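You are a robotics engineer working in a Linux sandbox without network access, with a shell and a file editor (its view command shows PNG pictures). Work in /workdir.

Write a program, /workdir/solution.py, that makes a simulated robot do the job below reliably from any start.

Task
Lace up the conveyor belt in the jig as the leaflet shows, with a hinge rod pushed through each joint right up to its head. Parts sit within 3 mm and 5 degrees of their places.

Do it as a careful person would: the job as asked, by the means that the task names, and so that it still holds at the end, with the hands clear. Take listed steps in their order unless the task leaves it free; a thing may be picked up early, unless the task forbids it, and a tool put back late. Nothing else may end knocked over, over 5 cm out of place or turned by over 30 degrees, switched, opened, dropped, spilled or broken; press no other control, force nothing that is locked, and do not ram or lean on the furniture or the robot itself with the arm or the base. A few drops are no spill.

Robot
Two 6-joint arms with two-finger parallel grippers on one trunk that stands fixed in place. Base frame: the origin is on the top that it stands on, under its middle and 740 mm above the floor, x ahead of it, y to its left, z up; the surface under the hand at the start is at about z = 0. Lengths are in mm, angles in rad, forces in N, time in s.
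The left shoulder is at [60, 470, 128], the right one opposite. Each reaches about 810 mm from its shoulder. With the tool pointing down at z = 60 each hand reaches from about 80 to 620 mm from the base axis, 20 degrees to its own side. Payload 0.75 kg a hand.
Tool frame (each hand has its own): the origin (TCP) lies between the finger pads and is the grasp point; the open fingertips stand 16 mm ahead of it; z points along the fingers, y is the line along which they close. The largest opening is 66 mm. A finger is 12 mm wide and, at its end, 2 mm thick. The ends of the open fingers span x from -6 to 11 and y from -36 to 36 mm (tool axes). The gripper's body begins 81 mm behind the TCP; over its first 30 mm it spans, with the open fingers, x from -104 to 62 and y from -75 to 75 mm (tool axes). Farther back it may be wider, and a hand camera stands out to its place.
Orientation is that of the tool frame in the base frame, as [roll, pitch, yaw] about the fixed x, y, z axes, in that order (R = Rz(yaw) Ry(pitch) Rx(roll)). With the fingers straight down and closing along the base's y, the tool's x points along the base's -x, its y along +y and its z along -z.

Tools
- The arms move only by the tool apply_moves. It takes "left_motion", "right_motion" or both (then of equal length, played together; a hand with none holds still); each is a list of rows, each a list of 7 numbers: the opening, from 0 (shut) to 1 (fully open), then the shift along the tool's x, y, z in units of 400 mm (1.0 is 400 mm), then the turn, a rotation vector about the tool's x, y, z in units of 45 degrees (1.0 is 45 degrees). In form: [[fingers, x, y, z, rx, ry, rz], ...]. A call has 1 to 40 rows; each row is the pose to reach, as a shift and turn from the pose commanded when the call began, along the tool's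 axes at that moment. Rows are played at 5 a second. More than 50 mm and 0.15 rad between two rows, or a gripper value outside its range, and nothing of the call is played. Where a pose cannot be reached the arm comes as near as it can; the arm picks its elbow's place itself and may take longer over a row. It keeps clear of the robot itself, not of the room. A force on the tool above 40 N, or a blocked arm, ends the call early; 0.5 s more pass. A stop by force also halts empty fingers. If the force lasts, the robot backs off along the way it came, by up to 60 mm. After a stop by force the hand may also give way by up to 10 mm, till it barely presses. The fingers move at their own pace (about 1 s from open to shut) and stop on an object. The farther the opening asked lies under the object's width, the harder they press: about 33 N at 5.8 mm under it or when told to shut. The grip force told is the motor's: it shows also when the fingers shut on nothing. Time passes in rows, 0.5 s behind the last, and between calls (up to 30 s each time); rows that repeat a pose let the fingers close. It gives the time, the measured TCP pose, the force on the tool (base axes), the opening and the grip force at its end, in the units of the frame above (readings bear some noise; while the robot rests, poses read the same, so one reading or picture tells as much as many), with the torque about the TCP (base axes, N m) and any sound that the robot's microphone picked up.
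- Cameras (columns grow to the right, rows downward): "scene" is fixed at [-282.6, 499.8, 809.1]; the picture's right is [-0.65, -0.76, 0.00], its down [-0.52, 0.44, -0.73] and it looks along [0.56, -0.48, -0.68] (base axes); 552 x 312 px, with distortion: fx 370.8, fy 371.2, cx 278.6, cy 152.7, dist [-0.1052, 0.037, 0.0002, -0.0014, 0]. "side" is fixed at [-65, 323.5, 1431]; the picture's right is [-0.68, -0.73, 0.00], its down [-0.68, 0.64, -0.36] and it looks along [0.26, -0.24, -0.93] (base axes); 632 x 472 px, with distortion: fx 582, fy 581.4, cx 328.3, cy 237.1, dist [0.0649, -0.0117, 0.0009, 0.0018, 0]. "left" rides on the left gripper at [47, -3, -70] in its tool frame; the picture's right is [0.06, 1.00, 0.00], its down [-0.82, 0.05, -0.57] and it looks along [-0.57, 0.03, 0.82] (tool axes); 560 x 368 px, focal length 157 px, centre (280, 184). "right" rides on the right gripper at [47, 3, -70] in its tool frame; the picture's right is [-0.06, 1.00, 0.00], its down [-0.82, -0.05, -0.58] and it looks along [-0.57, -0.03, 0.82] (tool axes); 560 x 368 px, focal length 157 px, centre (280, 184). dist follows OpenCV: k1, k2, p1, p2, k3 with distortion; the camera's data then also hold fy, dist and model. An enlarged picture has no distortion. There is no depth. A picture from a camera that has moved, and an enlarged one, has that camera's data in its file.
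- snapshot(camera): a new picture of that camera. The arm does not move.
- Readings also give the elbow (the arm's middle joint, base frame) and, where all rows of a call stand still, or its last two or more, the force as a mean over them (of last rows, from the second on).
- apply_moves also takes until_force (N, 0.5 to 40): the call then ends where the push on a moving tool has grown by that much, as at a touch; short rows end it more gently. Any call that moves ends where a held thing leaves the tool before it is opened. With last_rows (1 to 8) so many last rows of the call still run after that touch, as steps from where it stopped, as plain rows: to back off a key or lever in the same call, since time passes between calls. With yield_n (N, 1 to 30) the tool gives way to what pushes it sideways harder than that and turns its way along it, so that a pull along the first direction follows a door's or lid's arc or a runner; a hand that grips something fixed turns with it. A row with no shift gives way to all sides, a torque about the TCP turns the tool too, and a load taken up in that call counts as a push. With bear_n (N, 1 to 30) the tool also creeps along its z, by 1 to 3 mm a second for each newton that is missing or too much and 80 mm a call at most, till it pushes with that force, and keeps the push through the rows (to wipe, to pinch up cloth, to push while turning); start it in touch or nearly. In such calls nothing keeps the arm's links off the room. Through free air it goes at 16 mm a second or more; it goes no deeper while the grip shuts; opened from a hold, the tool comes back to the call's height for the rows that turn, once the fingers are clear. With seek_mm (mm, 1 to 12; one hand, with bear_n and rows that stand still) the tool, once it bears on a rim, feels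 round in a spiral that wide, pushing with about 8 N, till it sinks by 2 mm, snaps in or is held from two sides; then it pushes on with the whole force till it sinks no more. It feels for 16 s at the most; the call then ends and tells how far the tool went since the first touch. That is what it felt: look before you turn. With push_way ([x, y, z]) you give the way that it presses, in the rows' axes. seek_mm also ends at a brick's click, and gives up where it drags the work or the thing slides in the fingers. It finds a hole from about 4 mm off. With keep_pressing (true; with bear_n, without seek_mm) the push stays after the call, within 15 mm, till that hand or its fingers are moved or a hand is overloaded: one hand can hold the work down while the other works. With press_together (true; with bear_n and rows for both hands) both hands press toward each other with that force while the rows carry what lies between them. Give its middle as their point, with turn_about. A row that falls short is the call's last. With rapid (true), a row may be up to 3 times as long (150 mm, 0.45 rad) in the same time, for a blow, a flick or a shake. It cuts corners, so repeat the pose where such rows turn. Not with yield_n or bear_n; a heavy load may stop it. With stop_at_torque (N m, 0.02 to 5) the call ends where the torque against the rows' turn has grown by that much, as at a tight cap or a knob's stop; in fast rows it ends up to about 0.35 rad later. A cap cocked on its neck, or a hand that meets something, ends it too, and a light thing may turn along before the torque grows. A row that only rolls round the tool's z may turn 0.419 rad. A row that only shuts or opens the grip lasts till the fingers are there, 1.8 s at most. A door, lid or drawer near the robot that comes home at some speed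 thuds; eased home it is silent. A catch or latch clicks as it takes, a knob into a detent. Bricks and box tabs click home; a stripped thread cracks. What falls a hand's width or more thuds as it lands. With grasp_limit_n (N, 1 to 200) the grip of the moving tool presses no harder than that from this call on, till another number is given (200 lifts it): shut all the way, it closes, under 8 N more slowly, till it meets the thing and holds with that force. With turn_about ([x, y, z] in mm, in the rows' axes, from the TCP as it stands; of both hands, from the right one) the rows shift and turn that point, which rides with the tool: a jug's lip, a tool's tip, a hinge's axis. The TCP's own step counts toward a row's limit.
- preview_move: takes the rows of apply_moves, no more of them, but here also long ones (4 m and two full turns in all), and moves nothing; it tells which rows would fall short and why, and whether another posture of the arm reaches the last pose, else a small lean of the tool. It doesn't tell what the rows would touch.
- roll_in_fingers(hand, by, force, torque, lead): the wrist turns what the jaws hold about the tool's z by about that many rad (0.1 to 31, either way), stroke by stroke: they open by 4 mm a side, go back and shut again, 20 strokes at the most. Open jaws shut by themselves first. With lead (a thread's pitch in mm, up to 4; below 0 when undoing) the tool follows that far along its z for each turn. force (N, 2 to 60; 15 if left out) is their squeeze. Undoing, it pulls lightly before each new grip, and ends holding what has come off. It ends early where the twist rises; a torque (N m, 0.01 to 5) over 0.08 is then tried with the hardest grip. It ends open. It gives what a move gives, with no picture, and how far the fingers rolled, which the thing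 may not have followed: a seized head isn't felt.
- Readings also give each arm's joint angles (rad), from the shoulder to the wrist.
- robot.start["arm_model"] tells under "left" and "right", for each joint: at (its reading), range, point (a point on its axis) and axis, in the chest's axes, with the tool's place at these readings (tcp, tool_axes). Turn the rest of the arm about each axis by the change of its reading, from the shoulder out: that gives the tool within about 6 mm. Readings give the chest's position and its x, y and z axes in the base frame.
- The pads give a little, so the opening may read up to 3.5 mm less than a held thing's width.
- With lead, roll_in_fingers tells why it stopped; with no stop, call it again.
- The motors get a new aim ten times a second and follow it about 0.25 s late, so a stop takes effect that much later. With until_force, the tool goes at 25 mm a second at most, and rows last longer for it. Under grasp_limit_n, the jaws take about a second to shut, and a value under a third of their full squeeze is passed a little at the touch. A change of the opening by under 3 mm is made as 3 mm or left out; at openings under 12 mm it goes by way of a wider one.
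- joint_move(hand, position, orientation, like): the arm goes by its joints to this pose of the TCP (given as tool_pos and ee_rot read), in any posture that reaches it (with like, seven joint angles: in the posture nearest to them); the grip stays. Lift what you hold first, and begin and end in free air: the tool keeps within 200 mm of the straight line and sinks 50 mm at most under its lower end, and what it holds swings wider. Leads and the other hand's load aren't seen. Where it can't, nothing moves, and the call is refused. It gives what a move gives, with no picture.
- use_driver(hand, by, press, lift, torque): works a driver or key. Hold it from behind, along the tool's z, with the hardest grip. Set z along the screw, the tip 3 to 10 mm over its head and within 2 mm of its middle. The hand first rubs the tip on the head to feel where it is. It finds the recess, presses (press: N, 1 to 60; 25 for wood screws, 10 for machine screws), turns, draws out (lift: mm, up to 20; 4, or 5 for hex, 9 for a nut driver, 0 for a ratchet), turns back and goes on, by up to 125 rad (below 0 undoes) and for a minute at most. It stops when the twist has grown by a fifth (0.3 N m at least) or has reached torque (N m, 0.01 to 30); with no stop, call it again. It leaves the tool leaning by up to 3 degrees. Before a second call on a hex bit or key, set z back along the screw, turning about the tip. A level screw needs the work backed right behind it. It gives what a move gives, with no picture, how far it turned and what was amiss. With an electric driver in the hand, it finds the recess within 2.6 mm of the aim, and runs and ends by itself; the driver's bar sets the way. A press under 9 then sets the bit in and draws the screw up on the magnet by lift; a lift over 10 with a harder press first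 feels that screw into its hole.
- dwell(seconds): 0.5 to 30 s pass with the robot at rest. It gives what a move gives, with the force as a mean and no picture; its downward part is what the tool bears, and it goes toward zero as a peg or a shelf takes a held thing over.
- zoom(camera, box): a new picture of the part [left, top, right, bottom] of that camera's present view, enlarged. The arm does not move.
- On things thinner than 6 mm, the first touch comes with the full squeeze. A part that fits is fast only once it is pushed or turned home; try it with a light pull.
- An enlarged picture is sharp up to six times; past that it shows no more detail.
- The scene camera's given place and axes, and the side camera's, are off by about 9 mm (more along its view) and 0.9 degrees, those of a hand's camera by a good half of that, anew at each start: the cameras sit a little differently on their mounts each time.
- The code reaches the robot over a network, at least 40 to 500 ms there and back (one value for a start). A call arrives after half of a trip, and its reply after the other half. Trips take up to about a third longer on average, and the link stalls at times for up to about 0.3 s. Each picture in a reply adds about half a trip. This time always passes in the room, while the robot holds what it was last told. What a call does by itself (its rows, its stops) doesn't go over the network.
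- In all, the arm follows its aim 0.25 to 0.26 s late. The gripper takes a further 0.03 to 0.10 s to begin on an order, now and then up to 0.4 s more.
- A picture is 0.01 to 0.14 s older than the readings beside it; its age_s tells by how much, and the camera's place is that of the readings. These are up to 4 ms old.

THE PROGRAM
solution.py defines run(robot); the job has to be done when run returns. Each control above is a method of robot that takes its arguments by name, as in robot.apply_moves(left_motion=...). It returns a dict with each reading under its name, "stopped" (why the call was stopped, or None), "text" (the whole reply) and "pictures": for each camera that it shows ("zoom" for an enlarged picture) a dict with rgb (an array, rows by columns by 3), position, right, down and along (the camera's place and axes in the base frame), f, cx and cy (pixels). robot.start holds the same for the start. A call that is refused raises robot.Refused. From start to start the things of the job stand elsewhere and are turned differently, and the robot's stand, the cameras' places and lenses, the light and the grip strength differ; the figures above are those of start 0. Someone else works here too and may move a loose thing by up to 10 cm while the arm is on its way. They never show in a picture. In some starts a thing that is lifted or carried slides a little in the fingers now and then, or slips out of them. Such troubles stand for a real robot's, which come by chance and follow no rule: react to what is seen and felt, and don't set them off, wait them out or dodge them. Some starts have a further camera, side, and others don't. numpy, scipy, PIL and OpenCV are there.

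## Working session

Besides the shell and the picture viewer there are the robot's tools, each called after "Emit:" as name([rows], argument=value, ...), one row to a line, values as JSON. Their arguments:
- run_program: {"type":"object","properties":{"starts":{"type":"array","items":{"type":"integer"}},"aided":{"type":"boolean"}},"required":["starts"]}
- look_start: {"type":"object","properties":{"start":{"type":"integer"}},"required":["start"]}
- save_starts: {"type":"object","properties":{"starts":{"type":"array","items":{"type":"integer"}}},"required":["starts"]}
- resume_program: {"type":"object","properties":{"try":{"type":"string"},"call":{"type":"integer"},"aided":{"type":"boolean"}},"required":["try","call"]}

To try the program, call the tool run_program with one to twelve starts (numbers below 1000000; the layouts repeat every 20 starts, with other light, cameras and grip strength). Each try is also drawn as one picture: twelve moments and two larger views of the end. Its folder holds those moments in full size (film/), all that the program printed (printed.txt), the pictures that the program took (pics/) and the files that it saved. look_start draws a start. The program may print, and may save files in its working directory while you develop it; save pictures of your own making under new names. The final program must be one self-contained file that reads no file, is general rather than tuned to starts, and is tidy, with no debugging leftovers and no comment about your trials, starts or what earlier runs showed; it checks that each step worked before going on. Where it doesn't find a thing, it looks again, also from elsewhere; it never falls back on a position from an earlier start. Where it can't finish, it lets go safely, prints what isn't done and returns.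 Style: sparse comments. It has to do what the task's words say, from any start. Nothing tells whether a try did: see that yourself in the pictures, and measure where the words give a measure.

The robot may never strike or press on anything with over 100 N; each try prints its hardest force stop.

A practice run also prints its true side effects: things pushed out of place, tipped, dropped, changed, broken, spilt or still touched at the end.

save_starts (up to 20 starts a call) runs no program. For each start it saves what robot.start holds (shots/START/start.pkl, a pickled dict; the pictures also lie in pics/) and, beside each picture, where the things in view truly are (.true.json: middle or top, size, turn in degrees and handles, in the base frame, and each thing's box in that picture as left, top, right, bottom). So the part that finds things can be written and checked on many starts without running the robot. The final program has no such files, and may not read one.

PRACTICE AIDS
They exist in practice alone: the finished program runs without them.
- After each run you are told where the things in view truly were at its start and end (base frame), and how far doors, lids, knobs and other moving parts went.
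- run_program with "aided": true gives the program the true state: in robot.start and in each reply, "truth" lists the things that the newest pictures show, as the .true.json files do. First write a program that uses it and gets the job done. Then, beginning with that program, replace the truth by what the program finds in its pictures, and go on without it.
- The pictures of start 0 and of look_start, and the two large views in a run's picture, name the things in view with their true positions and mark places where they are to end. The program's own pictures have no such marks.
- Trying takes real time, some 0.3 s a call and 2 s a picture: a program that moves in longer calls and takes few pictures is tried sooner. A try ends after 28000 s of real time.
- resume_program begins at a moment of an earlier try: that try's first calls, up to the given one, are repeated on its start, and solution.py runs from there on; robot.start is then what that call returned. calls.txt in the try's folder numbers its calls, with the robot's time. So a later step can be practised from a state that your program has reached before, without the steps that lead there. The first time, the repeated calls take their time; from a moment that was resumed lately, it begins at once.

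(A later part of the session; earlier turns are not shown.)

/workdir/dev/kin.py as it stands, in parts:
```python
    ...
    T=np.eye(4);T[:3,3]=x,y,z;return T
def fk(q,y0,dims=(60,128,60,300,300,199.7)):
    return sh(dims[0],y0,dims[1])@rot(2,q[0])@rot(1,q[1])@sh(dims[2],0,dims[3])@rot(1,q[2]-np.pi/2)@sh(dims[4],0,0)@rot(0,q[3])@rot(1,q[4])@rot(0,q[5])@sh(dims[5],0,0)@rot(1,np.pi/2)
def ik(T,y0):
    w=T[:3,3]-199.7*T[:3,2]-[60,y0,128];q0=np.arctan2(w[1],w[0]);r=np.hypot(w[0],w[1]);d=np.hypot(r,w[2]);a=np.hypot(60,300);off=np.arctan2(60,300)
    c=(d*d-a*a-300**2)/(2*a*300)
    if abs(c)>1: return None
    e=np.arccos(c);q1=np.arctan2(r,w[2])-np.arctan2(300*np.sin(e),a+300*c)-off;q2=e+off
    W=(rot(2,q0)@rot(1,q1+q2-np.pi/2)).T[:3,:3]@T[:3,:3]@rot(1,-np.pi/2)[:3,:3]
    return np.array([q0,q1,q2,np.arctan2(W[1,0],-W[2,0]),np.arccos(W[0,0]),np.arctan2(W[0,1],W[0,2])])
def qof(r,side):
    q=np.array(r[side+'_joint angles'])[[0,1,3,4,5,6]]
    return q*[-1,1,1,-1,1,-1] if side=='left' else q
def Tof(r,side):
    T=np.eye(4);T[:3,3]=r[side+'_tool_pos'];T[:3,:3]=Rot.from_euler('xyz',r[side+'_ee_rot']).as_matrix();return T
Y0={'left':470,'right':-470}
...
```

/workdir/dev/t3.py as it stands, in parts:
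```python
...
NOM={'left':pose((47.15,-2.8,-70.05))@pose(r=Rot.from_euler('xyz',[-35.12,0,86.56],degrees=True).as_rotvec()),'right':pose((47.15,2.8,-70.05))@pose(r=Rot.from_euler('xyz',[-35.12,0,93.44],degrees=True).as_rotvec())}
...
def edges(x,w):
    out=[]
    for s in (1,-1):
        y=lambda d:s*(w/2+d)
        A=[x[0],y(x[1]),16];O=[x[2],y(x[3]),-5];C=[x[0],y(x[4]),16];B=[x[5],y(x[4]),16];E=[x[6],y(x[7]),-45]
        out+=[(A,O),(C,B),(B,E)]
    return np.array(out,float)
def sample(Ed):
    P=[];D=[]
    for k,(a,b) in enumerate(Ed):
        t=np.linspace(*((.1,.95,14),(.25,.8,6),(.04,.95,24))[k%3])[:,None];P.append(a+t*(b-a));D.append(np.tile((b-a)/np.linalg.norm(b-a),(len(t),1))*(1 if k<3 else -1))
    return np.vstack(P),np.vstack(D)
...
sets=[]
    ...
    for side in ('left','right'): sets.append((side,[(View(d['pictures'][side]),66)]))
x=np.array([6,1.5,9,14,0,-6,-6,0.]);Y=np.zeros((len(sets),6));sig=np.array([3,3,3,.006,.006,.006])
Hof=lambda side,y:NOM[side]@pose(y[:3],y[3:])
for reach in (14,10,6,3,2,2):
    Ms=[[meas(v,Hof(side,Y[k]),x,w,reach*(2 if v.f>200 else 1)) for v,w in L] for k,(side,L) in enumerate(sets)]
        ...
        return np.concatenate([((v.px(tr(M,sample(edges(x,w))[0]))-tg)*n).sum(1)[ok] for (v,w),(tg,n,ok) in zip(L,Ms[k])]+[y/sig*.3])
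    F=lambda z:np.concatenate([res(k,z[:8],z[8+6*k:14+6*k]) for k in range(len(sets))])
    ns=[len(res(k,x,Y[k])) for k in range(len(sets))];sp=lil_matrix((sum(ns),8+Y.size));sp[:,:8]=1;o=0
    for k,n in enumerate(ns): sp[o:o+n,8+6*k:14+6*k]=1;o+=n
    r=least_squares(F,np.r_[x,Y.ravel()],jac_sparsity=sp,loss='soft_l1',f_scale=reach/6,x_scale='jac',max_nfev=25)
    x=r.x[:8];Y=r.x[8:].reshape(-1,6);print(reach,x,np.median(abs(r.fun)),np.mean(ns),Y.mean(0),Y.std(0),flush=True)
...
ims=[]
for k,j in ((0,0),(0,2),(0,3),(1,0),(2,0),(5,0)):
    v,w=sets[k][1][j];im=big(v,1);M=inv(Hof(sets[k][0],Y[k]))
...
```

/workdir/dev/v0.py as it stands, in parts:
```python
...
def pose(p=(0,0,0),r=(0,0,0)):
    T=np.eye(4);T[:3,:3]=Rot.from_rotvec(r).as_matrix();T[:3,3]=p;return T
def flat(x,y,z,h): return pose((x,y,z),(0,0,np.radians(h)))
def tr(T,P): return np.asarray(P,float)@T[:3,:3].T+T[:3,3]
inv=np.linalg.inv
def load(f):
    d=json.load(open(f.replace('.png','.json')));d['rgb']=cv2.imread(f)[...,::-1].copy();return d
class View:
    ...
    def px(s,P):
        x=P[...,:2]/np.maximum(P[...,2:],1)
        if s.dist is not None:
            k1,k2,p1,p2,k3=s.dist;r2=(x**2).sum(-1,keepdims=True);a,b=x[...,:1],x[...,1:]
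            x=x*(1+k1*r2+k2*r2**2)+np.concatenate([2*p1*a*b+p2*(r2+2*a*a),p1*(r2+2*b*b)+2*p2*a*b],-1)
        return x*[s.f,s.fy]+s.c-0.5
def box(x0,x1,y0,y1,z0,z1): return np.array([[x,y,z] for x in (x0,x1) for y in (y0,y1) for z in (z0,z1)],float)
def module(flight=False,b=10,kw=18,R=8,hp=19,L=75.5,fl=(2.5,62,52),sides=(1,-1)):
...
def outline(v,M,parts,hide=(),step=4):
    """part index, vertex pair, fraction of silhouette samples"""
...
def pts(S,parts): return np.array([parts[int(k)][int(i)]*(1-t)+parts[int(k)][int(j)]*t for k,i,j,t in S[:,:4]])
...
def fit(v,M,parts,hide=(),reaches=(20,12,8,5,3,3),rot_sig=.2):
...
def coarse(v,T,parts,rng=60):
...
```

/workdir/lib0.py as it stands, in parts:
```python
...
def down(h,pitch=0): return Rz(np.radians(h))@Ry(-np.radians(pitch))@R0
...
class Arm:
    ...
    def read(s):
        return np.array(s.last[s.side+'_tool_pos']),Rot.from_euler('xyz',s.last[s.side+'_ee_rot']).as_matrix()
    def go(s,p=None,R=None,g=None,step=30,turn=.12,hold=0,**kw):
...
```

View /workdir/pics/a.png

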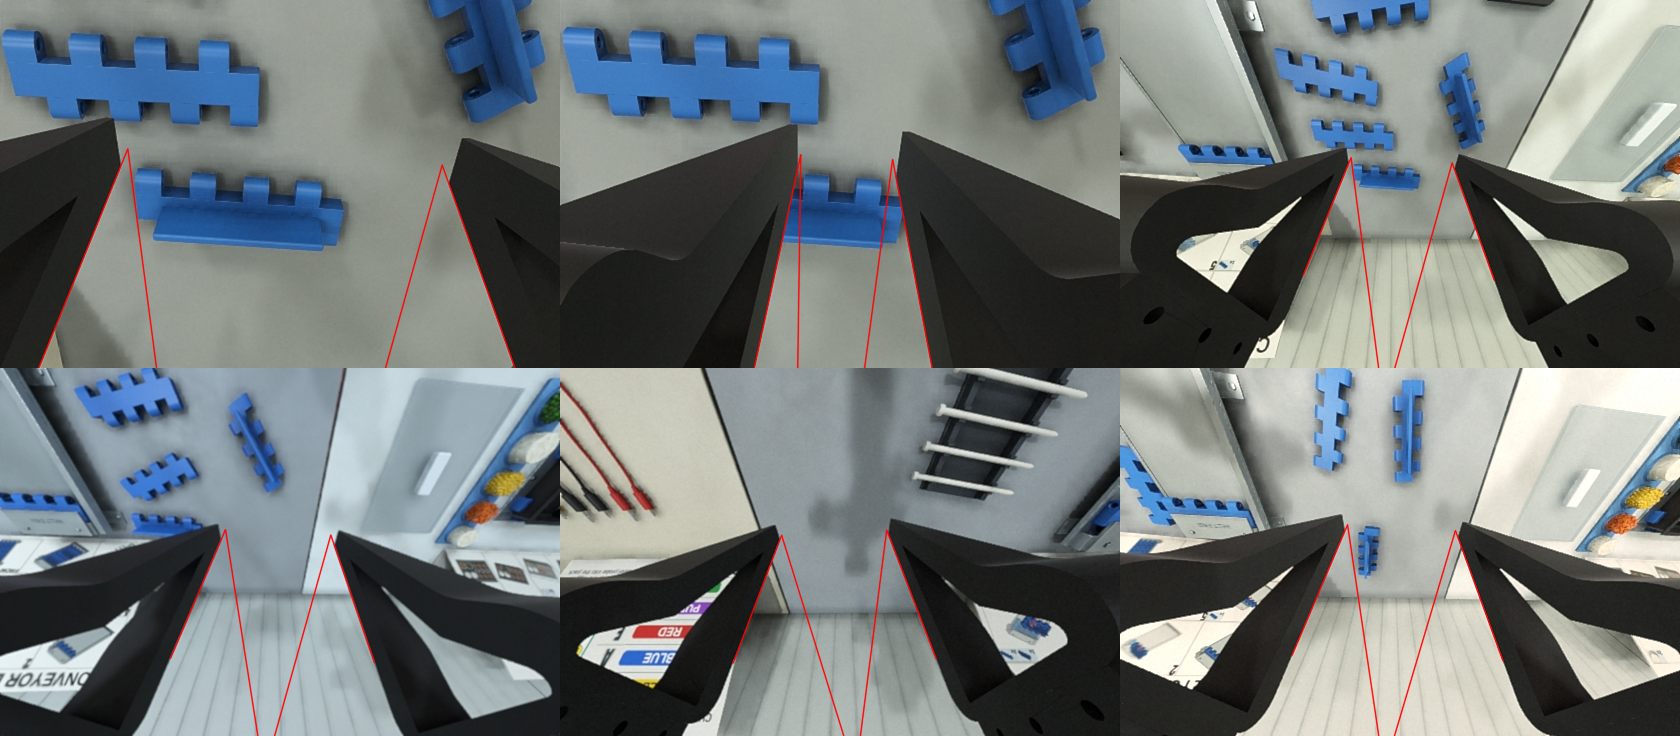

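Emit:
run_program(starts=[2,5,8,10], aided=true)

```text
start 2: the program ran to its end; ended at 64 s after 47 calls; force stops 0; side effects: none; picture: runs/007_start2/film.png
truly, at the start (base frame, mm): flight module middle [332.0, 437.0, 26.0], turned 32.0 degrees; hinge rod middle [264.0, -263.0, 25.0], turned -11.0 degrees; flat belt module middle [108.0, 170.0, 8.0], turned 134.0 degrees; hinge rod middle [299.0, -270.0, 25.0], turned 169.0 degrees; flat belt module middle [273.0, 232.0, 8.0], turned -76.0 degrees; hinge rod middle [334.0, -277.0, 25.0], turned 169.0 degrees; flight module middle [500.0, 220.0, 26.0], turned -92.0 degrees; hinge rod middle [368.0, -284.0, 25.0], turned 169.0 degrees; flat belt module middle [393.0, 234.0, 8.0], turned -65.0 degrees; hinge rod middle [402.0, -290.0, 25.0], turned 169.0 degrees; rod rack middle [333.0, -277.0, 13.0], turned -101.0 degrees; family tray lid middle [355.0, 795.0, 14.0], turned 0.0 degrees
truly, at the end (base frame, mm): flight module middle [332.0, 437.0, 26.0], turned 32.0 degrees; hinge rod middle [264.0, -263.0, 25.0], turned -11.0 degrees; flat belt module middle [108.0, 170.0, 8.0], turned 134.0 degrees; hinge rod middle [299.0, -270.0, 25.0], turned 169.0 degrees; flat belt module middle [273.0, 232.0, 8.0], turned -76.0 degrees; hinge rod middle [334.0, -277.0, 25.0], turned 169.0 degrees; flight module middle [500.0, 220.0, 26.0], turned -92.0 degrees; hinge rod middle [368.0, -284.0, 25.0], turned 169.0 degrees; flat belt module middle [393.0, 234.0, 8.0], turned -65.0 degrees; hinge rod middle [402.0, -290.0, 25.0], turned 169.0 degrees; rod rack middle [333.0, -277.0, 13.0], turned -101.0 degrees; leaflet middle [639.0, -25.0, 133.0], turned -90.0 degrees

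start 5: the program ran to its end; ended at 56 s after 47 calls; force stops 0; side effects: none; picture: runs/007_start5/film.png
truly, at the start (base frame, mm): flight module middle [379.0, 362.0, 26.0], turned 3.0 degrees; hinge rod middle [288.0, -431.0, 25.0], turned 20.0 degrees; flat belt module middle [208.0, 236.0, 8.0], turned -81.0 degrees; hinge rod middle [322.0, -418.0, 25.0], turned -160.0 degrees; flat belt module middle [127.0, 51.0, 8.0], turned 83.0 degrees; hinge rod middle [355.0, -406.0, 25.0], turned -160.0 degrees; flight module middle [444.0, 225.0, 26.0], turned -88.0 degrees; hinge rod middle [388.0, -394.0, 25.0], turned -160.0 degrees; flat belt module middle [343.0, 165.0, 8.0], turned -73.0 degrees; hinge rod middle [421.0, -382.0, 25.0], turned -160.0 degrees; rod rack middle [355.0, -407.0, 13.0], turned -70.0 degrees; family tray lid middle [305.0, 795.0, 14.0], turned 0.0 degrees; probe chart middle [584.0, -855.0, 133.0], turned -90.0 degrees
truly, at the end (base frame, mm): flight module middle [379.0, 362.0, 26.0], turned 3.0 degrees; hinge rod middle [288.0, -431.0, 25.0], turned 20.0 degrees; flat belt module middle [208.0, 236.0, 8.0], turned -81.0 degrees; hinge rod middle [322.0, -418.0, 25.0], turned -160.0 degrees; flat belt module middle [127.0, 51.0, 8.0], turned 83.0 degrees; hinge rod middle [355.0, -406.0, 25.0], turned -160.0 degrees; flight module middle [444.0, 225.0, 26.0], turned -88.0 degrees; hinge rod middle [388.0, -394.0, 25.0], turned -160.0 degrees; flat belt module middle [343.0, 165.0, 8.0], turned -73.0 degrees; hinge rod middle [421.0, -382.0, 25.0], turned -160.0 degrees; rod rack middle [355.0, -407.0, 13.0], turned -70.0 degrees; leaflet middle [589.0, -25.0, 133.0], turned -90.0 degrees;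 probe chart middle [584.0, -855.0, 133.0], turned -90.0 degrees

start 8: the program ran to its end; ended at 66 s after 47 calls; force stops 0; side effects: none; picture: runs/007_start8/film.png
truly, at the start (base frame, mm): flight module middle [91.0, 248.0, 26.0], turned 4.0 degrees; hinge rod middle [213.0, -327.0, 25.0], turned 15.0 degrees; flat belt module middle [103.0, 88.0, 8.0], turned -104.0 degrees; hinge rod middle [248.0, -318.0, 25.0], turned -165.0 degrees; flat belt module middle [315.0, 148.0, 8.0], turned 91.0 degrees; hinge rod middle [282.0, -309.0, 25.0], turned -165.0 degrees; flight module middle [449.0, 216.0, 26.0], turned 130.0 degrees; hinge rod middle [316.0, -300.0, 25.0], turned -165.0 degrees; flat belt module middle [310.0, 356.0, 8.0], turned -103.0 degrees; hinge rod middle [350.0, -291.0, 25.0], turned -165.0 degrees; rod rack middle [282.0, -310.0, 13.0], turned -75.0 degrees; leaflet middle [571.0, -104.0, 133.0], turned -95.0 degrees
truly, at the end (base frame, mm): flight module middle [91.0, 248.0, 26.0], turned 4.0 degrees; hinge rod middle [213.0, -327.0, 25.0], turned 15.0 degrees; flat belt module middle [103.0, 88.0, 8.0], turned -104.0 degrees; hinge rod middle [248.0, -318.0, 25.0], turned -165.0 degrees; flat belt module middle [315.0, 148.0, 8.0], turned 91.0 degrees; hinge rod middle [282.0, -309.0, 25.0], turned -165.0 degrees; flight module middle [449.0, 216.0, 26.0], turned 130.0 degrees; hinge rod middle [316.0, -300.0, 25.0], turned -165.0 degrees; flat belt module middle [310.0, 356.0, 8.0], turned -103.0 degrees; hinge rod middle [350.0, -291.0, 25.0], turned -165.0 degrees; rod rack middle [282.0, -310.0, 13.0], turned -75.0 degrees; leaflet middle [571.0, -104.0, 133.0], turned -95.0 degrees;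 family tray lid middle [305.0, 745.0, 14.0], turned 0.0 degrees

start 10: the program ran to its end; ended at 56 s after 57 calls; force stops 0; side effects: none; picture: runs/007_start10/film.png
truly, at the start (base frame, mm): flight module middle [347.0, 328.0, 26.0], turned 20.0 degrees; hinge rod middle [247.0, -470.0, 25.0], turned 18.0 degrees; flat belt module middle [38.0, 119.0, 8.0], turned -158.0 degrees; hinge rod middle [282.0, -459.0, 25.0], turned -162.0 degrees; flat belt module middle [181.0, 142.0, 8.0], turned -92.0 degrees; hinge rod middle [315.0, -448.0, 25.0], turned -162.0 degrees; flight module middle [341.0, 180.0, 26.0], turned -89.0 degrees; hinge rod middle [348.0, -438.0, 25.0], turned -162.0 degrees; flat belt module middle [260.0, 157.0, 8.0], turned -91.0 degrees; hinge rod middle [382.0, -427.0, 25.0], turned -162.0 degrees; rod rack middle [315.0, -449.0, 13.0], turned -72.0 degrees; leaflet middle [489.0, -75.0, 133.0], turned -90.0 degrees
truly, at the end (base frame, mm): flight module middle [347.0, 328.0, 26.0], turned 20.0 degrees; hinge rod middle [247.0, -470.0, 25.0], turned 18.0 degrees; flat belt module middle [38.0, 119.0, 8.0], turned -158.0 degrees; hinge rod middle [282.0, -459.0, 25.0], turned -162.0 degrees; flat belt module middle [181.0, 142.0, 8.0], turned -92.0 degrees; hinge rod middle [315.0, -448.0, 25.0], turned -162.0 degrees; flight module middle [341.0, 180.0, 26.0], turned -89.0 degrees; hinge rod middle [348.0, -438.0, 25.0], turned -162.0 degrees; flat belt module middle [260.0, 157.0, 8.0], turned -91.0 degrees; hinge rod middle [382.0, -427.0, 25.0], turned -162.0 degrees; rod rack middle [315.0, -449.0, 13.0], turned -72.0 degrees; leaflet middle [489.0, -75.0, 133.0], turned -90.0 degrees
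```

```bash
cd /workdir; python3 - <<'EOF'
import re
s=open('dev/t3.py').read()
s=s.replace("x=np.array([6,1.5,9,14,0,-6,-6,0.]);","x=np.array([6,1.5,11,16,0,-5,-12,3.]);x0=x.copy();")
s=s.replace("for k in range(len(sets))])\n    ns=","for k in range(len(sets))]+[(z[:8]-x0)/4*.3])\n    ns=").replace("sp=lil_matrix((sum(ns),","sp=lil_matrix((sum(ns)+8,")
s=s.replace("for reach in (14,10,6,3,2,2):","for reach in (12,10,8,6,4,3,2,2):").replace("loss='soft_l1',f_scale=reach/6","loss='soft_l1',f_scale=max(reach/6,.3)")
s=s.replace("sets=[]\n","sets=[]\nfor s in (2,5,8,10): sets.append(('left',[(View(pickle.load(open(f'runs/007_start{s}/data.pkl','rb'))[1][0][3]['pictures']['zoom']),66)]))\n")
s=s.replace("((0,0),(0,2),(0,3),(1,0),(2,0),(5,0))","((4,0),(4,2),(4,3),(1,0),(2,0),(9,0))")
s+="\npickle.dump((x,Y),open('dev/fing.pkl','wb'))\n"
open('dev/t3.py','w').write(s)
EOF
time python3 dev/t3.py
```

```text
12 [-33.392 166.043   9.639  44.779  -0.126  -1.5   -21.239   5.84 ] 0.18963629961574635 65.4074074074074 [-0.046 -2.087  0.309 -0.006 -0.    -0.001] [5.333 2.122 6.773 0.015 0.032 0.027]
10 [-11.677 114.652  -6.086  77.572  -0.101  -1.272 -24.31    6.566] 0.18598309246008604 71.35802469135803 [-0.26  -0.206 -0.732  0.006  0.003 -0.005] [ 7.244  7.836 10.193  0.053  0.045  0.026]
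8 [ -7.788 128.444  -4.406  75.766  -0.61   -0.336 -24.954   6.815] 0.17731192370116222 70.55555555555556 [-0.224  0.71  -1.178  0.001 -0.001 -0.   ] [4.052 6.539 6.311 0.021 0.023 0.018]
6 [  0.17  164.6    -0.561  84.691  -0.382  -0.414 -23.415   6.163] 0.18492617034795789 65.34567901234568 [-0.489  1.597 -2.725 -0.001  0.002 -0.001] [3.203 6.09  6.442 0.011 0.023 0.019]
4 [ -1.832 151.942  20.112 149.178  -0.16   -1.493 -23.925   6.08 ] 0.11557313183292273 66.48148148148148 [-0.279  0.138 -0.341 -0.     0.     0.   ] [3.411 4.271 6.525 0.008 0.019 0.015]
3 [-29.664   3.435 -13.659  17.941   0.786  -3.535 -26.039   7.119] 0.07613894708438684 54.901234567901234 [-0.237 -0.056  0.038 -0.     0.     0.   ] [2.901 4.054 4.319 0.005 0.003 0.006]
2 [-28.516   3.111 -15.469   1.648   0.656  -3.13  -25.815   7.104] 0.07841303142472067 59.08641975308642 [-0.243  0.601 -0.856 -0.     0.     0.   ] [2.957 3.995 4.353 0.004 0.006 0.007]
2 [-23.622   3.721 -16.526   2.818  -0.969  -0.213 -22.791   5.408] 0.07271531562916995 55.592592592592595 [-0.215 -0.264  0.372 -0.     0.     0.   ] [2.831 4.015 3.933 0.005 0.003 0.006]
[[ -0.227   3.596   0.039   0.293   0.5    -0.106]
 [ -4.478 -12.027  -4.281   0.243   0.159   0.654]
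 [ -3.322  -8.9    -1.258   0.25   -0.083  -0.033]
 [  1.465  -2.599  -2.526   0.209   0.126   0.136]
 [ -1.819   7.354  -4.145   0.234   0.139   0.192]
 [  0.512   1.877   1.845  -0.076   0.081   0.114]
 [  4.204   3.145   0.23   -0.029  -0.063  -0.282]
 [  4.139   1.805   1.597   0.15   -0.413   0.491]
 [ -6.303  -0.808  -0.803  -0.204  -0.206  -0.216]
 [ -1.327   3.821   4.107  -0.314   0.01    0.077]
 [ -0.725  -1.527   3.656  -0.068   0.028   0.044]
 [ -4.608 -10.558  -5.627   0.193   0.146   0.557]]
real	1m24.184s
user	1m22.583s
sys	0m1.656s
```

View /workdir/pics/a.png

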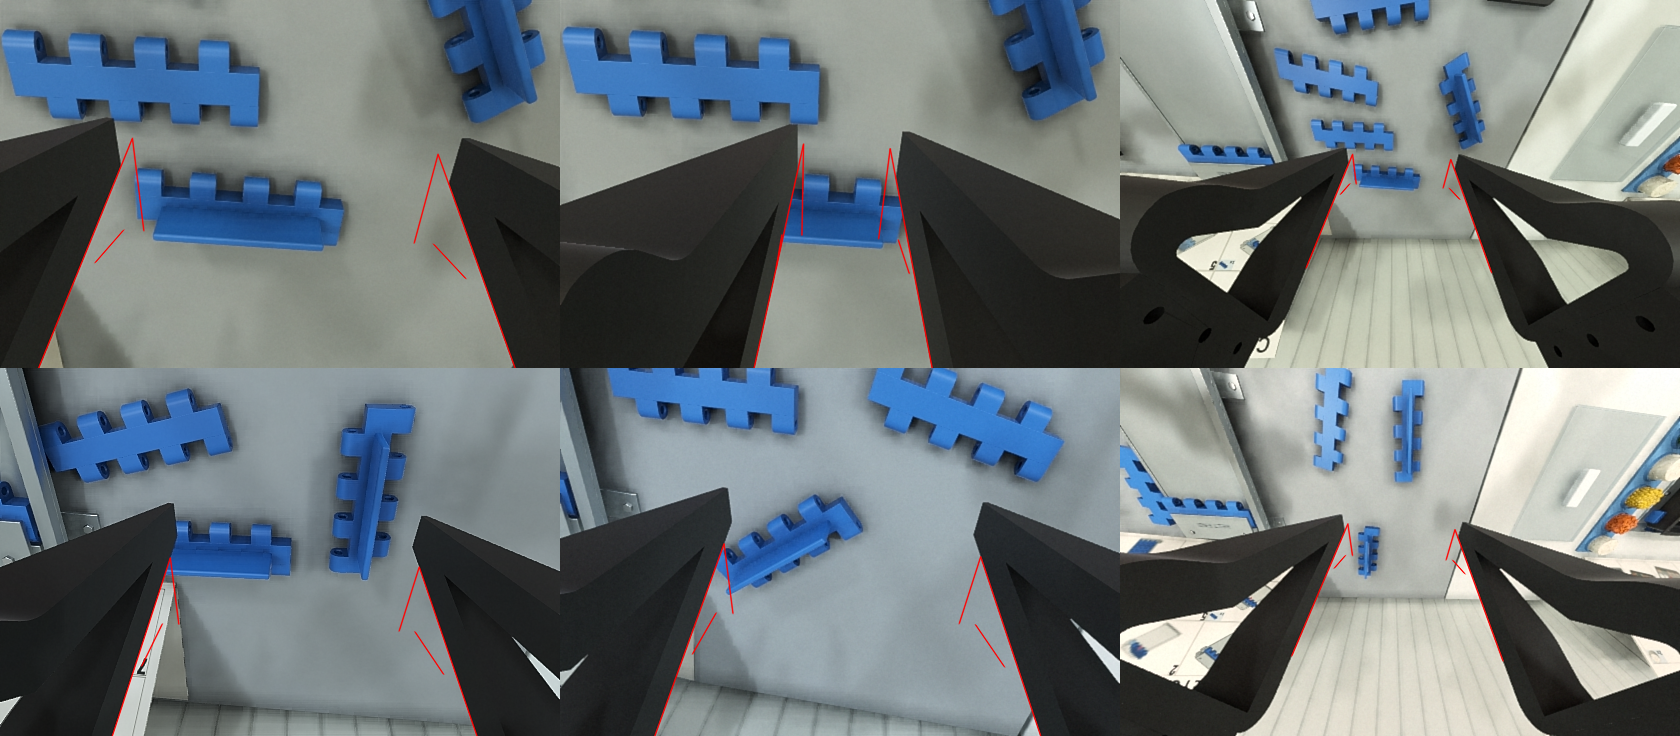

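```bash
cd /workdir; python3 - <<'EOF'
s=open('dev/t3.py').read()
s=s.replace("*(1 if k<3 else -1))","*(1 if k<3 else -1)*(-1 if k%3==0 else 1))")
s=s.replace("x=np.array([6,1.5,11,16,0,-5,-12,3.])","x=np.array([6,1.5,11,16,0,-5,-22,5.])")
s=s.replace("for reach in (12,10,8,6,4,3,2,2):","""G=np.array(np.meshgrid(*[np.arange(-12,12.1,1.5)]*3)).reshape(3,-1).T
for k,(side,L) in enumerate(sets):
    v,w=L[0];P,D=sample(edges(x,w));M=inv(NOM[side]);C=tr(M,P);u=v.px(C);t=v.px(tr(M,P+D*.1))-u;t/=np.linalg.norm(t,axis=1)[:,None];n=t[:,::-1]*[-1,1]*v.f/157*2
    U=v.px(C[None]-G[:,None]);I=np.log(v.rgb.max(2)+20.).astype(np.float32)
    sm=lambda q:cv2.remap(I,q[...,0].astype(np.float32),q[...,1].astype(np.float32),cv2.INTER_LINEAR,borderMode=cv2.BORDER_REPLICATE)
    Y[k,:3]=G[np.minimum(sm(U+n)-sm(U-n),.5).sum(1).argmax()]
for reach in (5,4,3,2,2):""")
open('dev/t3.py','w').write(s)
EOF
time python3 dev/t3.py
```

```text
5 [  7.96    1.158  12.02    8.885  -0.198  -2.001 -24.517   6.216] 0.09154464167299015 97.30864197530865 [-0.293 -0.376  0.781  0.001  0.001 -0.   ] [2.985 3.392 5.787 0.004 0.007 0.007]
4 [  7.704   1.948  12.089  10.669  -0.158  -1.929 -24.134   6.079] 0.08384699891613517 97.44444444444444 [-0.225 -0.362  0.56  -0.     0.    -0.   ] [2.952 3.331 5.819 0.005 0.007 0.007]
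3 [  7.698   2.122  12.084  10.936  -0.144  -1.925 -24.043   6.049] 0.08125251612626808 97.27160493827161 [-0.235 -0.377  0.528 -0.     0.    -0.   ] [2.938 3.333 5.808 0.005 0.007 0.007]
2 [  7.763   2.061  12.123  10.965  -0.143  -1.876 -24.01    6.057] 0.0787579234213922 97.19753086419753 [-0.229 -0.421  0.504 -0.     0.    -0.   ] [2.938 3.337 5.806 0.005 0.007 0.007]
2 [  7.773   2.058  12.13   10.969  -0.143  -1.866 -24.002   6.057] 0.07843237773985373 97.18518518518519 [-0.233 -0.428  0.5   -0.     0.    -0.   ] [2.941 3.339 5.806 0.005 0.007 0.007]
[[  0.669  -3.481   7.145   0.218   0.099   0.181]
 [ -5.977  -4.901 -12.125   0.179   0.636   0.299]
 [ -3.856  -1.655  -9.259   0.081  -0.03   -0.103]
 [  1.009   3.313  -8.922   0.015   0.279   0.041]
 [ -1.986   1.774   1.24   -0.071   0.27    0.045]
 [  0.584  -3.821   7.792   0.195   0.114   0.126]
 [  4.487  -0.31    3.858   0.041  -0.219  -0.187]
 [  2.18    1.176   1.888  -0.115   0.603  -0.206]
 [ -5.969   1.845  -3.691  -0.221  -0.399  -0.067]
 [ -1.975   0.354   7.611  -0.38    0.384  -0.138]
 [  0.066  -3.248   5.421  -0.064  -0.37    0.335]
 [ -6.303  -4.928 -11.792   0.233   0.75    0.137]]
real	1m5.920s
user	1m5.272s
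sys	0m1.064s
```

View /workdir/pics/a.png

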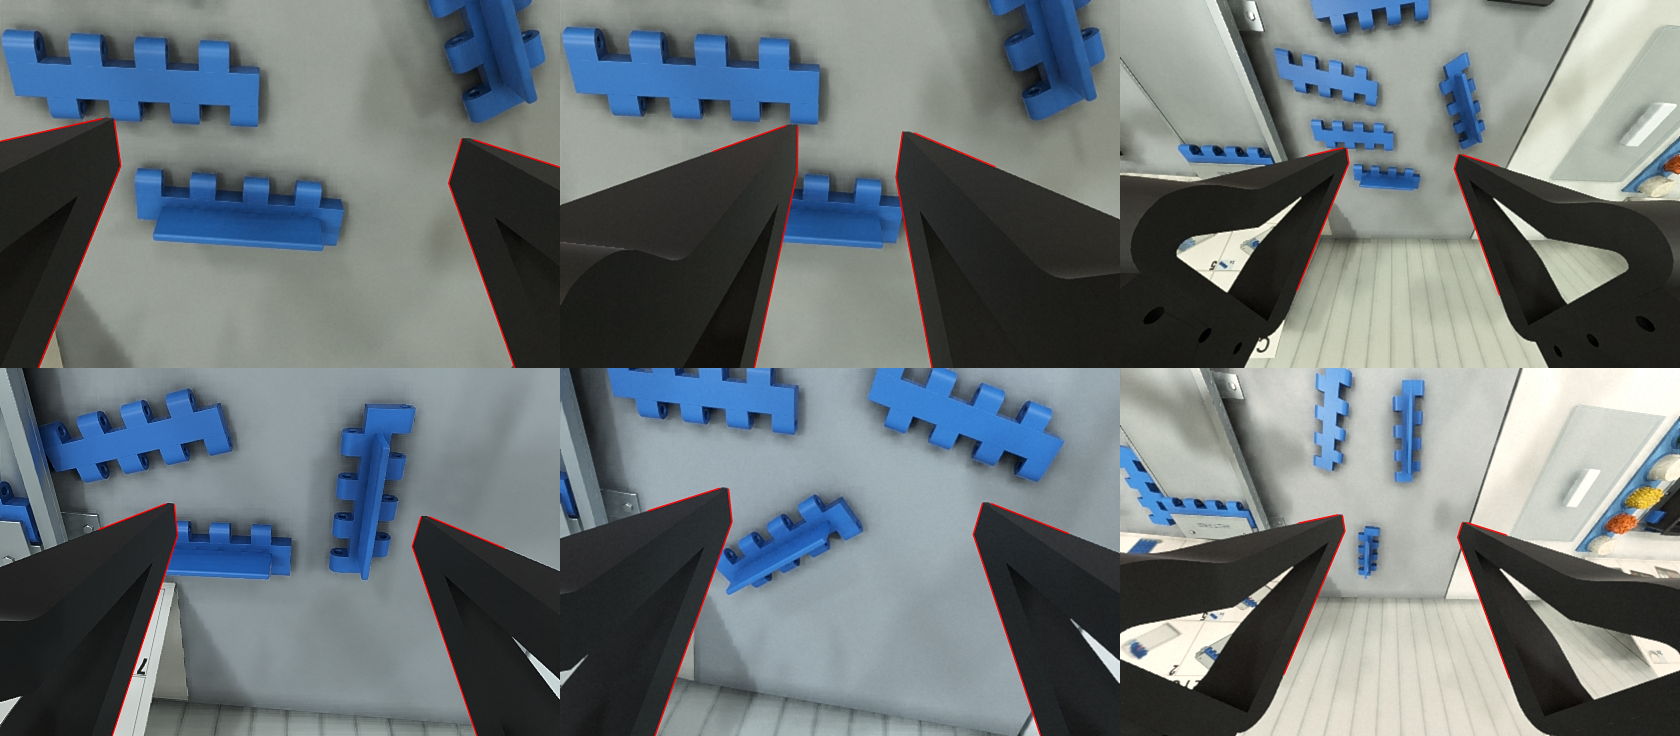

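```bash
cd /workdir
cat > dev/t4.py <<'EOF'
import sys;sys.path.insert(0,'dev');sys.path.insert(0,'.')
from v0 import *;from kin import *
np.set_printoptions(suppress=True,linewidth=200,precision=2)
NOM=pose((47.15,-2.8,-70.05))@pose(r=Rot.from_euler('xyz',[-35.12,0,86.56],degrees=True).as_rotvec())
x,Y=pickle.load(open('dev/fing.pkl','rb'));ALL={}
for k,s in enumerate((2,5,8,10)):
    things,out=pickle.load(open(f'runs/007_start{s}/data.pkl','rb'));H=NOM@pose(Y[k,:3],Y[k,3:])
    mods=[(flat(*t['centre'][:2],0,t['yaw']+90),module('flight' in t['name'],b=10.5,kw=18.1,fl=(2.2,60,52))) for t in things if 'module' in t['name']]
    obs=[];G=[]
    for p,R,last,r in out[1:]:
        v=View(r['pictures']['left']);Tr=v.T@inv(NOM);v.T=Tr@H
        hide=[box(-24,12,s_*33,s_*100,-60,0) for s_ in(1,-1)]
        best=sorted(range(len(mods)),key=lambda i:np.linalg.norm(mods[i][0][:2,3]-p[:2]))
        T,parts=mods[best[0]]
        M,S,tg,res,fr=fit(v,coarse(v,T,parts,25),parts,reaches=(10,8,5,3,3));C=T@inv(M);o=[]
        for i in best:
            T,parts=mods[i]
            try: S=outline(v,inv(C)@T,parts)
            except Exception: continue
            if len(S)<40: continue
            try: M,S,tg,res,fr=fit(v,inv(C)@T,parts,reaches=(6,3,3),rot_sig=.01)
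            except Exception: continue
            if fr>.75 and np.median(abs(res))<.3: o.append((i,pts(S,parts),tg,S[:,4:6]))
        obs.append((v,o,Tr,p,R,last));G.append(C)
    n=len(obs)
    def F(z):
        out=[];dm=z[:15].reshape(5,3)
        for j,(v,o,*_) in enumerate(obs):
            y=z[15+6*j:21+6*j];Ci=inv(G[j]@pose(y[:3],y[3:]))
            for i,P,tg,nn in o: out.append(((v.px(tr(Ci@mods[i][0]@flat(dm[i,0],dm[i,1],0,dm[i,2]),P))-tg)*nn).sum(1))
        return np.concatenate(out+[z[:15]])
    r=least_squares(F,np.zeros(15+6*n),loss='cauchy',f_scale=.4,x_scale='jac',max_nfev=12)
    print('start',s,np.median(abs(r.fun)),r.x[:15]);rows=[]
    for j,(v,o,Tr,p,R,last) in enumerate(obs):
        y=r.x[15+6*j:21+6*j];Tt=G[j]@pose(y[:3],y[3:])@inv(H)
        Tc=np.eye(4);Tc[:3,:3]=R;Tc[:3,3]=p
        rows.append((Tc,Tr,Tt,len(o)))
        if k in(0,2): print(len(o),p.round(0),'true-read',Tt[:3,3]-Tr[:3,3],np.degrees(Rot.from_matrix(Tt[:3,:3]@Tr[:3,:3].T).as_rotvec()),'dq',((ik(Tt,470)-ik(Tr,470))*1000).round(0),'lag',((ik(Tr,470)-ik(Tc,470))*1000).round(0))
    ALL[s]=rows
pickle.dump(ALL,open('dev/arm.pkl','wb'))
EOF
sed -i 's/sh(dims\[2\],0,dims\[3\])/sh(dims[2],0,dims[3])/; s/dims=(60,128,60,300,300,199.7)/dims=(60,128,59.55,300,300,199.7)/; s/np.hypot(60,300)/np.hypot(59.55,300)/; s/np.arctan2(60,300)/np.arctan2(59.55,300)/' dev/kin.py
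time python3 dev/t4.py
```

```text
start 2 0.5295228897996364 [ 0.24 -0.2   0.16  0.06  0.04 -0.08 -0.24 -0.15 -0.04  1.21 -0.49  0.05 -0.42  0.02 -0.2 ]
3 [343. 420. 170.] true-read [ 3.02 -2.88  0.91] [ 3.55  0.67 -1.17] dq [-48.  27. -28.  59.  27. -38.] lag [-11. -11.  -4.   6.   5. -18.]
3 [340. 424.  95.] true-read [0.66 3.45 1.33] [ 1.77 -0.14 -1.43] dq [-9. -0. -4. 34.  7.  1.] lag [ -8. -13.  -4.   6.   6. -14.]
3 [345. 416.  95.] true-read [1.27 2.23 0.65] [ 1.68 -0.02 -1.44] dq [-12.   5.  -7.  32.   8.  -1.] lag [-1. -8.  9.  7.  2. -9.]
3 [340. 424.  95.] true-read [1.14 2.26 0.92] [ 1.74 -0.01 -1.48] dq [-12.   4.  -7.  34.   9.  -2.] lag [-14.   9.  -6.   7.   2. -21.]
2 [332. 437. 120.] true-read [-0.03  5.19  0.72] [ 0.29 -0.81 -1.55] dq [  7. -13.  11.  16. -13.  28.] lag [-5. -9. 10.  2. -5.  3.]
2 [122. 184. 170.] true-read [ 2.92 -2.86  1.25] [ 0.66 -1.64 -0.91] dq [-13.  14. -17.  31.   9.  -4.] lag [ -6.   7.  12.  15.   0. -11.]
2 [119. 180.  95.] true-read [ 0.59 -3.48  1.85] [ 1.4  -2.82 -1.21] dq [-35.  18. -25.  58.  24. -40.] lag [ -2.   5.  -3.  17.   1. -14.]
2 [126. 187.  95.] true-read [ 1.81 -2.66  1.73] [ 0.95 -2.06 -1.21] dq [-22.  12. -19.  43.  17. -21.] lag [-12.  19.  -1.  17.   1. -22.]
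2 [119. 180.  95.] true-read [ 0.68 -3.27  1.85] [ 1.39 -2.69 -1.21] dq [-34.  17. -24.  56.  24. -38.] lag [ -1.   5.  11.  18.  -0. -13.]
1 [108. 170. 120.] true-read [ -3.48 -10.28  -0.25] [ 0.59 -2.7  -1.19] dq [-53.  32. -32.  68.  -2. -61.] lag [ -7.  16.  -0.  24.  -1. -11.]
3 [292. 237. 170.] true-read [ 0.69 -0.89  1.01] [ 1.61 -1.43 -1.02] dq [-23.   5.  -8.  38.   7. -13.] lag [ -8.  -1.   6.   7.   1. -13.]
2 [288. 236.  95.] true-read [-0.84 -0.12 -1.51] [ 1.57 -2.24 -1.72] dq [-31.  -4.  11.  53. -14. -25.] lag [ 6. -3. -5.  8.  3. -2.]
2 [297. 238.  95.] true-read [ 0.32 -0.13 -0.13] [ 1.34 -1.52 -1.51] dq [-21.  -0.   1.  39.  -3. -12.] lag [-4. -1.  8.  8. -0. -9.]
3 [288. 236.  95.] true-read [-0.75 -0.22  1.05] [ 1.38 -2.34 -1.43] dq [-30.  -9.   8.  52.  -9. -29.] lag [ 6. 15. -4.  9.  1. -1.]
2 [273. 232. 120.] true-read [-1.36  0.71 -1.32] [ 1.26 -2.14 -1.49] dq [-26. -10.  10.  43. -18. -14.] lag [-7. 13. -3. 15. -5.  0.]
2 [411. 242. 170.] true-read [-0.49 -1.98  0.11] [ 1.98 -1.68 -0.75] dq [-26.  -1.   2.  45.  -6. -19.] lag [ 0.  0.  9.  6.  1. -4.]
1 [407. 240.  95.] true-read [-1.32 -1.21  0.07] [ 1.82 -2.2  -1.02] dq [-27. -10.  16.  51. -19. -28.] lag [11. -2. -1.  6.  2.  6.]
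2 [416. 245.  95.] true-read [ 0.46 -0.55  0.38] [ 1.56 -1.5  -1.19] dq [-18.  -3.   4.  40.  -8. -12.] lag [-0. -2. 12.  6. -1. -6.]
0 [407. 240.  95.] true-read [-0.27 -0.99  1.34] [ 1.89 -2.19 -1.21] dq [-26.  -9.   9.  52. -13. -24.] lag [ 8. 13. -3.  6.  3.  2.]
1 [393. 234. 120.] true-read [-1.84 -1.23 -1.05] [ 2.09 -2.07 -0.98] dq [-29. -10.  11.  50. -20. -24.] lag [-7. 16. -2. 12. -1. -2.]
start 5 0.2766811958235533 [ 1.21  0.02 -0.15 -0.74 -0.57 -0.39  1.55  1.54 -0.48  0.43  0.4   0.4  -0.63  0.15 -0.27]
start 8 0.33401132310293014 [ 0.33  0.53 -0.09 -0.81 -0.41 -0.39  0.3   0.2  -0.19 -6.21  1.58 -2.42  0.06  1.05  0.52]
0 [ 92. 228. 170.] true-read [19.26  4.42  4.18] [-4.05  6.66  3.51] dq [ 189.  -33.   18. -136.  -19.  154.] lag [ -1.  -3.  -1.  14.  -2. -15.]
2 [ 92. 233.  95.] true-read [-17.12  -1.04   3.48] [-3.13  5.93  5.16] dq [  19.  -39.   25. -124.  -26.  -14.] lag [ -2.  -2.  -0.  14.  -4. -15.]
2 [ 93. 223.  95.] true-read [-16.88  -0.9    3.45] [-3.12  5.93  5.22] dq [  20.  -39.   26. -125.  -27.  -12.] lag [  0.  -3.  13.  14.  -4. -13.]
2 [ 92. 233.  95.] true-read [-17.02  -0.85   3.18] [-3.14  5.85  5.26] dq [  19.  -39.   27. -123.  -28.  -15.] lag [ -2.  13.  -2.  14.  -7. -14.]
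2 [ 91. 248. 120.] true-read [-16.63  -1.64   4.13] [-5.34  6.72  4.8 ] dq [  51.  -60.   50. -146.  -45.   35.] lag [-5.  1.  7. 13. -3.  1.]
2 [122.  83. 170.] true-read [-19.58  -0.99   5.12] [-3.78  4.66  2.98] dq [ -4. -44.  43. -92. -52. -38.] lag [ 3.  4.  9.  9.  3. -1.]
2 [118.  84.  95.] true-read [-14.89  -0.71   5.24] [-3.91  4.53  4.37] dq [  6. -45.  47. -96. -59. -31.] lag [  3.   7. -15.   9.   9.  -2.]
2 [127.  82.  95.] true-read [-14.17  -0.99   5.43] [-3.97  4.69  4.49] dq [  10.  -44.   46. -101.  -57.  -26.] lag [ -3.   4.   2.   9.   3. -12.]
2 [118.  84.  95.] true-read [-14.64  -0.76   5.31] [-3.87  4.62  4.48] dq [  8. -45.  46. -99. -57. -29.] lag [ 4. 16. -9.  9.  5. -1.]
4 [103.  88. 120.] true-read [-10.95  -5.22   7.78] [-4.29  4.78  4.82] dq [  17.  -40.   48. -115.  -65.   -6.] lag [ -7.  24. -12.  18.   4.  -2.]
2 [335. 148. 170.] true-read [-11.14  -4.98   4.19] [-6.25  2.66  2.82] dq [  22.  -50.   59. -108.  -62.  -10.] lag [ -8.  -3.   7.   8.   3. -15.]
2 [330. 148.  95.] true-read [-8.58 -3.71  4.98] [-6.28  2.    4.27] dq [  24.  -52.   62. -106.  -71.  -10.] lag [ 2. -1. -7.  8.  5. -6.]
2 [340. 148.  95.] true-read [-7.12 -3.5   4.74] [-6.26  2.8   4.35] dq [  33.  -43.   52. -118.  -58.    1.] lag [ -7.   0.   4.   8.   2. -14.]
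2 [330. 148.  95.] true-read [-8.41 -3.73  4.98] [-6.24  2.02  4.4 ] dq [  25.  -51.   62. -106.  -71.  -10.] lag [ 2. 19. -9.  8.  5. -3.]
3 [315. 148. 120.] true-read [-3.78 -6.84 12.  ] [-6.24  2.06  4.4 ] dq [  30.  -44.   42. -114.  -49.    4.] lag [-6. 21. -8. 12.  5. -2.]
2 [329. 352. 170.] true-read [-8.05 -5.57  3.43] [-7.75 -0.49  3.34] dq [  54.  -60.   53. -126.  -52.   27.] lag [-5. 11. -4. -1. -3. -8.]
2 [325. 353.  95.] true-read [-5.69 -4.85  3.04] [-7.1  -0.95  4.94] dq [  50.  -56.   54. -124.  -59.   24.] lag [ 1. -7. -2. -0. -1. -5.]
2 [334. 350.  95.] true-read [-5.58 -4.51  2.87] [-7.11 -0.94  5.05] dq [  51.  -55.   55. -125.  -61.   24.] lag [-5. -6. 10. -0. -3. -9.]
2 [325. 353.  95.] true-read [-5.69 -4.67  2.96] [-7.11 -1.17  4.99] dq [  50.  -58.   57. -124.  -63.   24.] lag [ 0.  7. -3. -0. -2. -4.]
2 [310. 356. 120.] true-read [-4.64 -6.92  4.7 ] [-7.5  -2.42  4.85] dq [  55.  -70.   69. -125.  -70.   36.] lag [-8. -4.  6. -1. -3.  5.]
start 10 0.2679451878412792 [ 0.55 -0.    0.17 -0.04 -1.95 -0.35 -0.03 -0.29 -0.35 -0.12  0.    0.24 -0.25 -0.06 -0.28]
real	1m29.087s
user	1m37.725s
sys	0m1.813s
```

```bash
cd /workdir
cat > e4.py <<'EOF'
def run(robot):
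    out=[]
    for side,P,h in (('left',(340,30,110),0),('right',(330,-200,110),90)):
        A=Arm(robot,side);y0=Y0[side]
        A.go(np.r_[P[:2],200],down(h));A.go(P,hold=2)
        T=np.eye(4);T[:3,:3]=A.R;T[:3,3]=A.p;q0=ik(T,y0)
        def to(d,**kw):
            T=fk(q0+d*1e-3,y0);A.go(T[:3,3],T[:3,:3],**kw);out.append((side,A.last['time_s'],d*np.ones(6),(ik(Tof(A.last,side),y0)-q0)*1e3,(qof(A.last,side)-q0)*1e3,A.last[side+'_ft_force']))
        s=np.array([1,1,-1,1,1,1.])
        for d in list(range(0,25,3))+list(range(21,-25,-3))+list(range(-21,1,3)): to(d*s)
        for k in range(6): to(0*s,hold=12)
        for d in (20,0,0,-20,0,0): to(d*s,hold=2)
        A.go(np.r_[P[:2],200]);A.go((300,y0*.8,250))
    pickle.dump(out,open('sys.pkl','wb'))
EOF
(cat lib0.py; sed '/^if __name__/,$d' dev/kin.py; cat e4.py) | sed "s/^        print(s.side,'cmd'.*$//" > solution.py
```

```text
(no output)
```

Emit:
run_program(starts=[8,13])

```text
start 8: the program ran to its end; ended at 158 s after 98 calls; force stops 0; side effects: none; picture: runs/008_start8/film.png
truly, at the start (base frame, mm): flight module middle [91.0, 248.0, 26.0], turned 4.0 degrees; hinge rod middle [213.0, -327.0, 25.0], turned 15.0 degrees; flat belt module middle [103.0, 88.0, 8.0], turned -104.0 degrees; hinge rod middle [248.0, -318.0, 25.0], turned -165.0 degrees; flat belt module middle [315.0, 148.0, 8.0], turned 91.0 degrees; hinge rod middle [282.0, -309.0, 25.0], turned -165.0 degrees; flight module middle [449.0, 216.0, 26.0], turned 130.0 degrees; hinge rod middle [316.0, -300.0, 25.0], turned -165.0 degrees; flat belt module middle [310.0, 356.0, 8.0], turned -103.0 degrees; hinge rod middle [350.0, -291.0, 25.0], turned -165.0 degrees; rod rack middle [282.0, -310.0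, 13.0], turned -75.0 degrees; leaflet middle [571.0, -104.0, 133.0], turned -95.0 degrees
truly, at the end (base frame, mm): flight module middle [91.0, 248.0, 26.0], turned 4.0 degrees; hinge rod middle [213.0, -327.0, 25.0], turned 15.0 degrees; flat belt module middle [103.0, 88.0, 8.0], turned -104.0 degrees; hinge rod middle [248.0, -318.0, 25.0], turned -165.0 degrees; flat belt module middle [315.0, 148.0, 8.0], turned 91.0 degrees; hinge rod middle [282.0, -309.0, 25.0], turned -165.0 degrees; flight module middle [449.0, 216.0, 26.0], turned 130.0 degrees; hinge rod middle [316.0, -300.0, 25.0], turned -165.0 degrees; flat belt module middle [310.0, 356.0, 8.0], turned -103.0 degrees; hinge rod middle [350.0, -291.0, 25.0], turned -165.0 degrees; rod rack middle [282.0, -310.0, 13.0], turned -75.0 degrees; leaflet middle [571.0, -104.0, 133.0], turned -95.0 degrees; family tray lid middle [305.0, 745.0, 14.0], turned 0.0 degrees

start 13: the program ran to its end; ended at 128 s after 98 calls; force stops 0; side effects: none; picture: runs/008_start13/film.png
truly, at the start (base frame, mm): flight module middle [527.0, 392.0, 26.0], turned -81.0 degrees; hinge rod middle [198.0, -225.0, 25.0], turned -14.0 degrees; flat belt module middle [86.0, 219.0, 8.0], turned 151.0 degrees; hinge rod middle [233.0, -234.0, 25.0], turned 166.0 degrees; flat belt module middle [271.0, 241.0, 8.0], turned -88.0 degrees; hinge rod middle [267.0, -243.0, 25.0], turned 166.0 degrees; flight module middle [300.0, 418.0, 26.0], turned 73.0 degrees; hinge rod middle [301.0, -252.0, 25.0], turned 166.0 degrees; flat belt module middle [394.0, 190.0, 8.0], turned 92.0 degrees; hinge rod middle [335.0, -260.0, 25.0], turned 166.0 degrees; rod rack middle [267.0, -243.0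, 13.0], turned -104.0 degrees
truly, at the end (base frame, mm): flight module middle [527.0, 392.0, 26.0], turned -81.0 degrees; hinge rod middle [198.0, -225.0, 25.0], turned -14.0 degrees; flat belt module middle [86.0, 219.0, 8.0], turned 151.0 degrees; hinge rod middle [233.0, -234.0, 25.0], turned 166.0 degrees; flat belt module middle [271.0, 241.0, 8.0], turned -88.0 degrees; hinge rod middle [267.0, -243.0, 25.0], turned 166.0 degrees; flight module middle [300.0, 418.0, 26.0], turned 73.0 degrees; hinge rod middle [301.0, -252.0, 25.0], turned 166.0 degrees; flat belt module middle [394.0, 190.0, 8.0], turned 92.0 degrees; hinge rod middle [335.0, -260.0, 25.0], turned 166.0 degrees; rod rack middle [267.0, -243.0, 13.0], turned -104.0 degrees
```

```bash
cd /workdir; python3 - <<'EOF'
import pickle,numpy as np,cv2
np.set_printoptions(suppress=True,linewidth=200,precision=1)
im=np.full((4*260,6*300,3),255,np.uint8);row=0
for s in (8,13):
    o=pickle.load(open(f'runs/008_start{s}/sys.pkl','rb'))
    for side in ('left','right'):
        L=[x for x in o if x[0]==side]
        for j in range(6):
            for k,col in ((2,(0,0,0)),(3,(0,0,255)),(4,(255,0,0))):
                P=np.array([[j*300+10+i*6,row*260+130-x[k][j]*3] for i,x in enumerate(L)])
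                cv2.polylines(im,[np.round(P*16).astype(np.int32)],False,col,1,cv2.LINE_AA,4)
        row+=1
cv2.imwrite('pics/a.png',im)
print([x[1] for x in L])
EOF
```

```text
[70.1, 71.0, 71.8, 72.7, 73.5, 74.3, 75.2, 76.0, 76.9, 77.7, 78.6, 79.4, 80.3, 81.1, 82.0, 82.8, 83.7, 84.5, 85.4, 86.2, 87.1, 87.9, 88.8, 89.7, 90.6, 91.4, 92.3, 93.1, 94.0, 94.8, 95.7, 96.5, 97.4, 100.6, 103.9, 107.1, 110.4, 113.6, 116.9, 118.1, 119.4, 120.6, 121.9, 123.1, 124.4]
```

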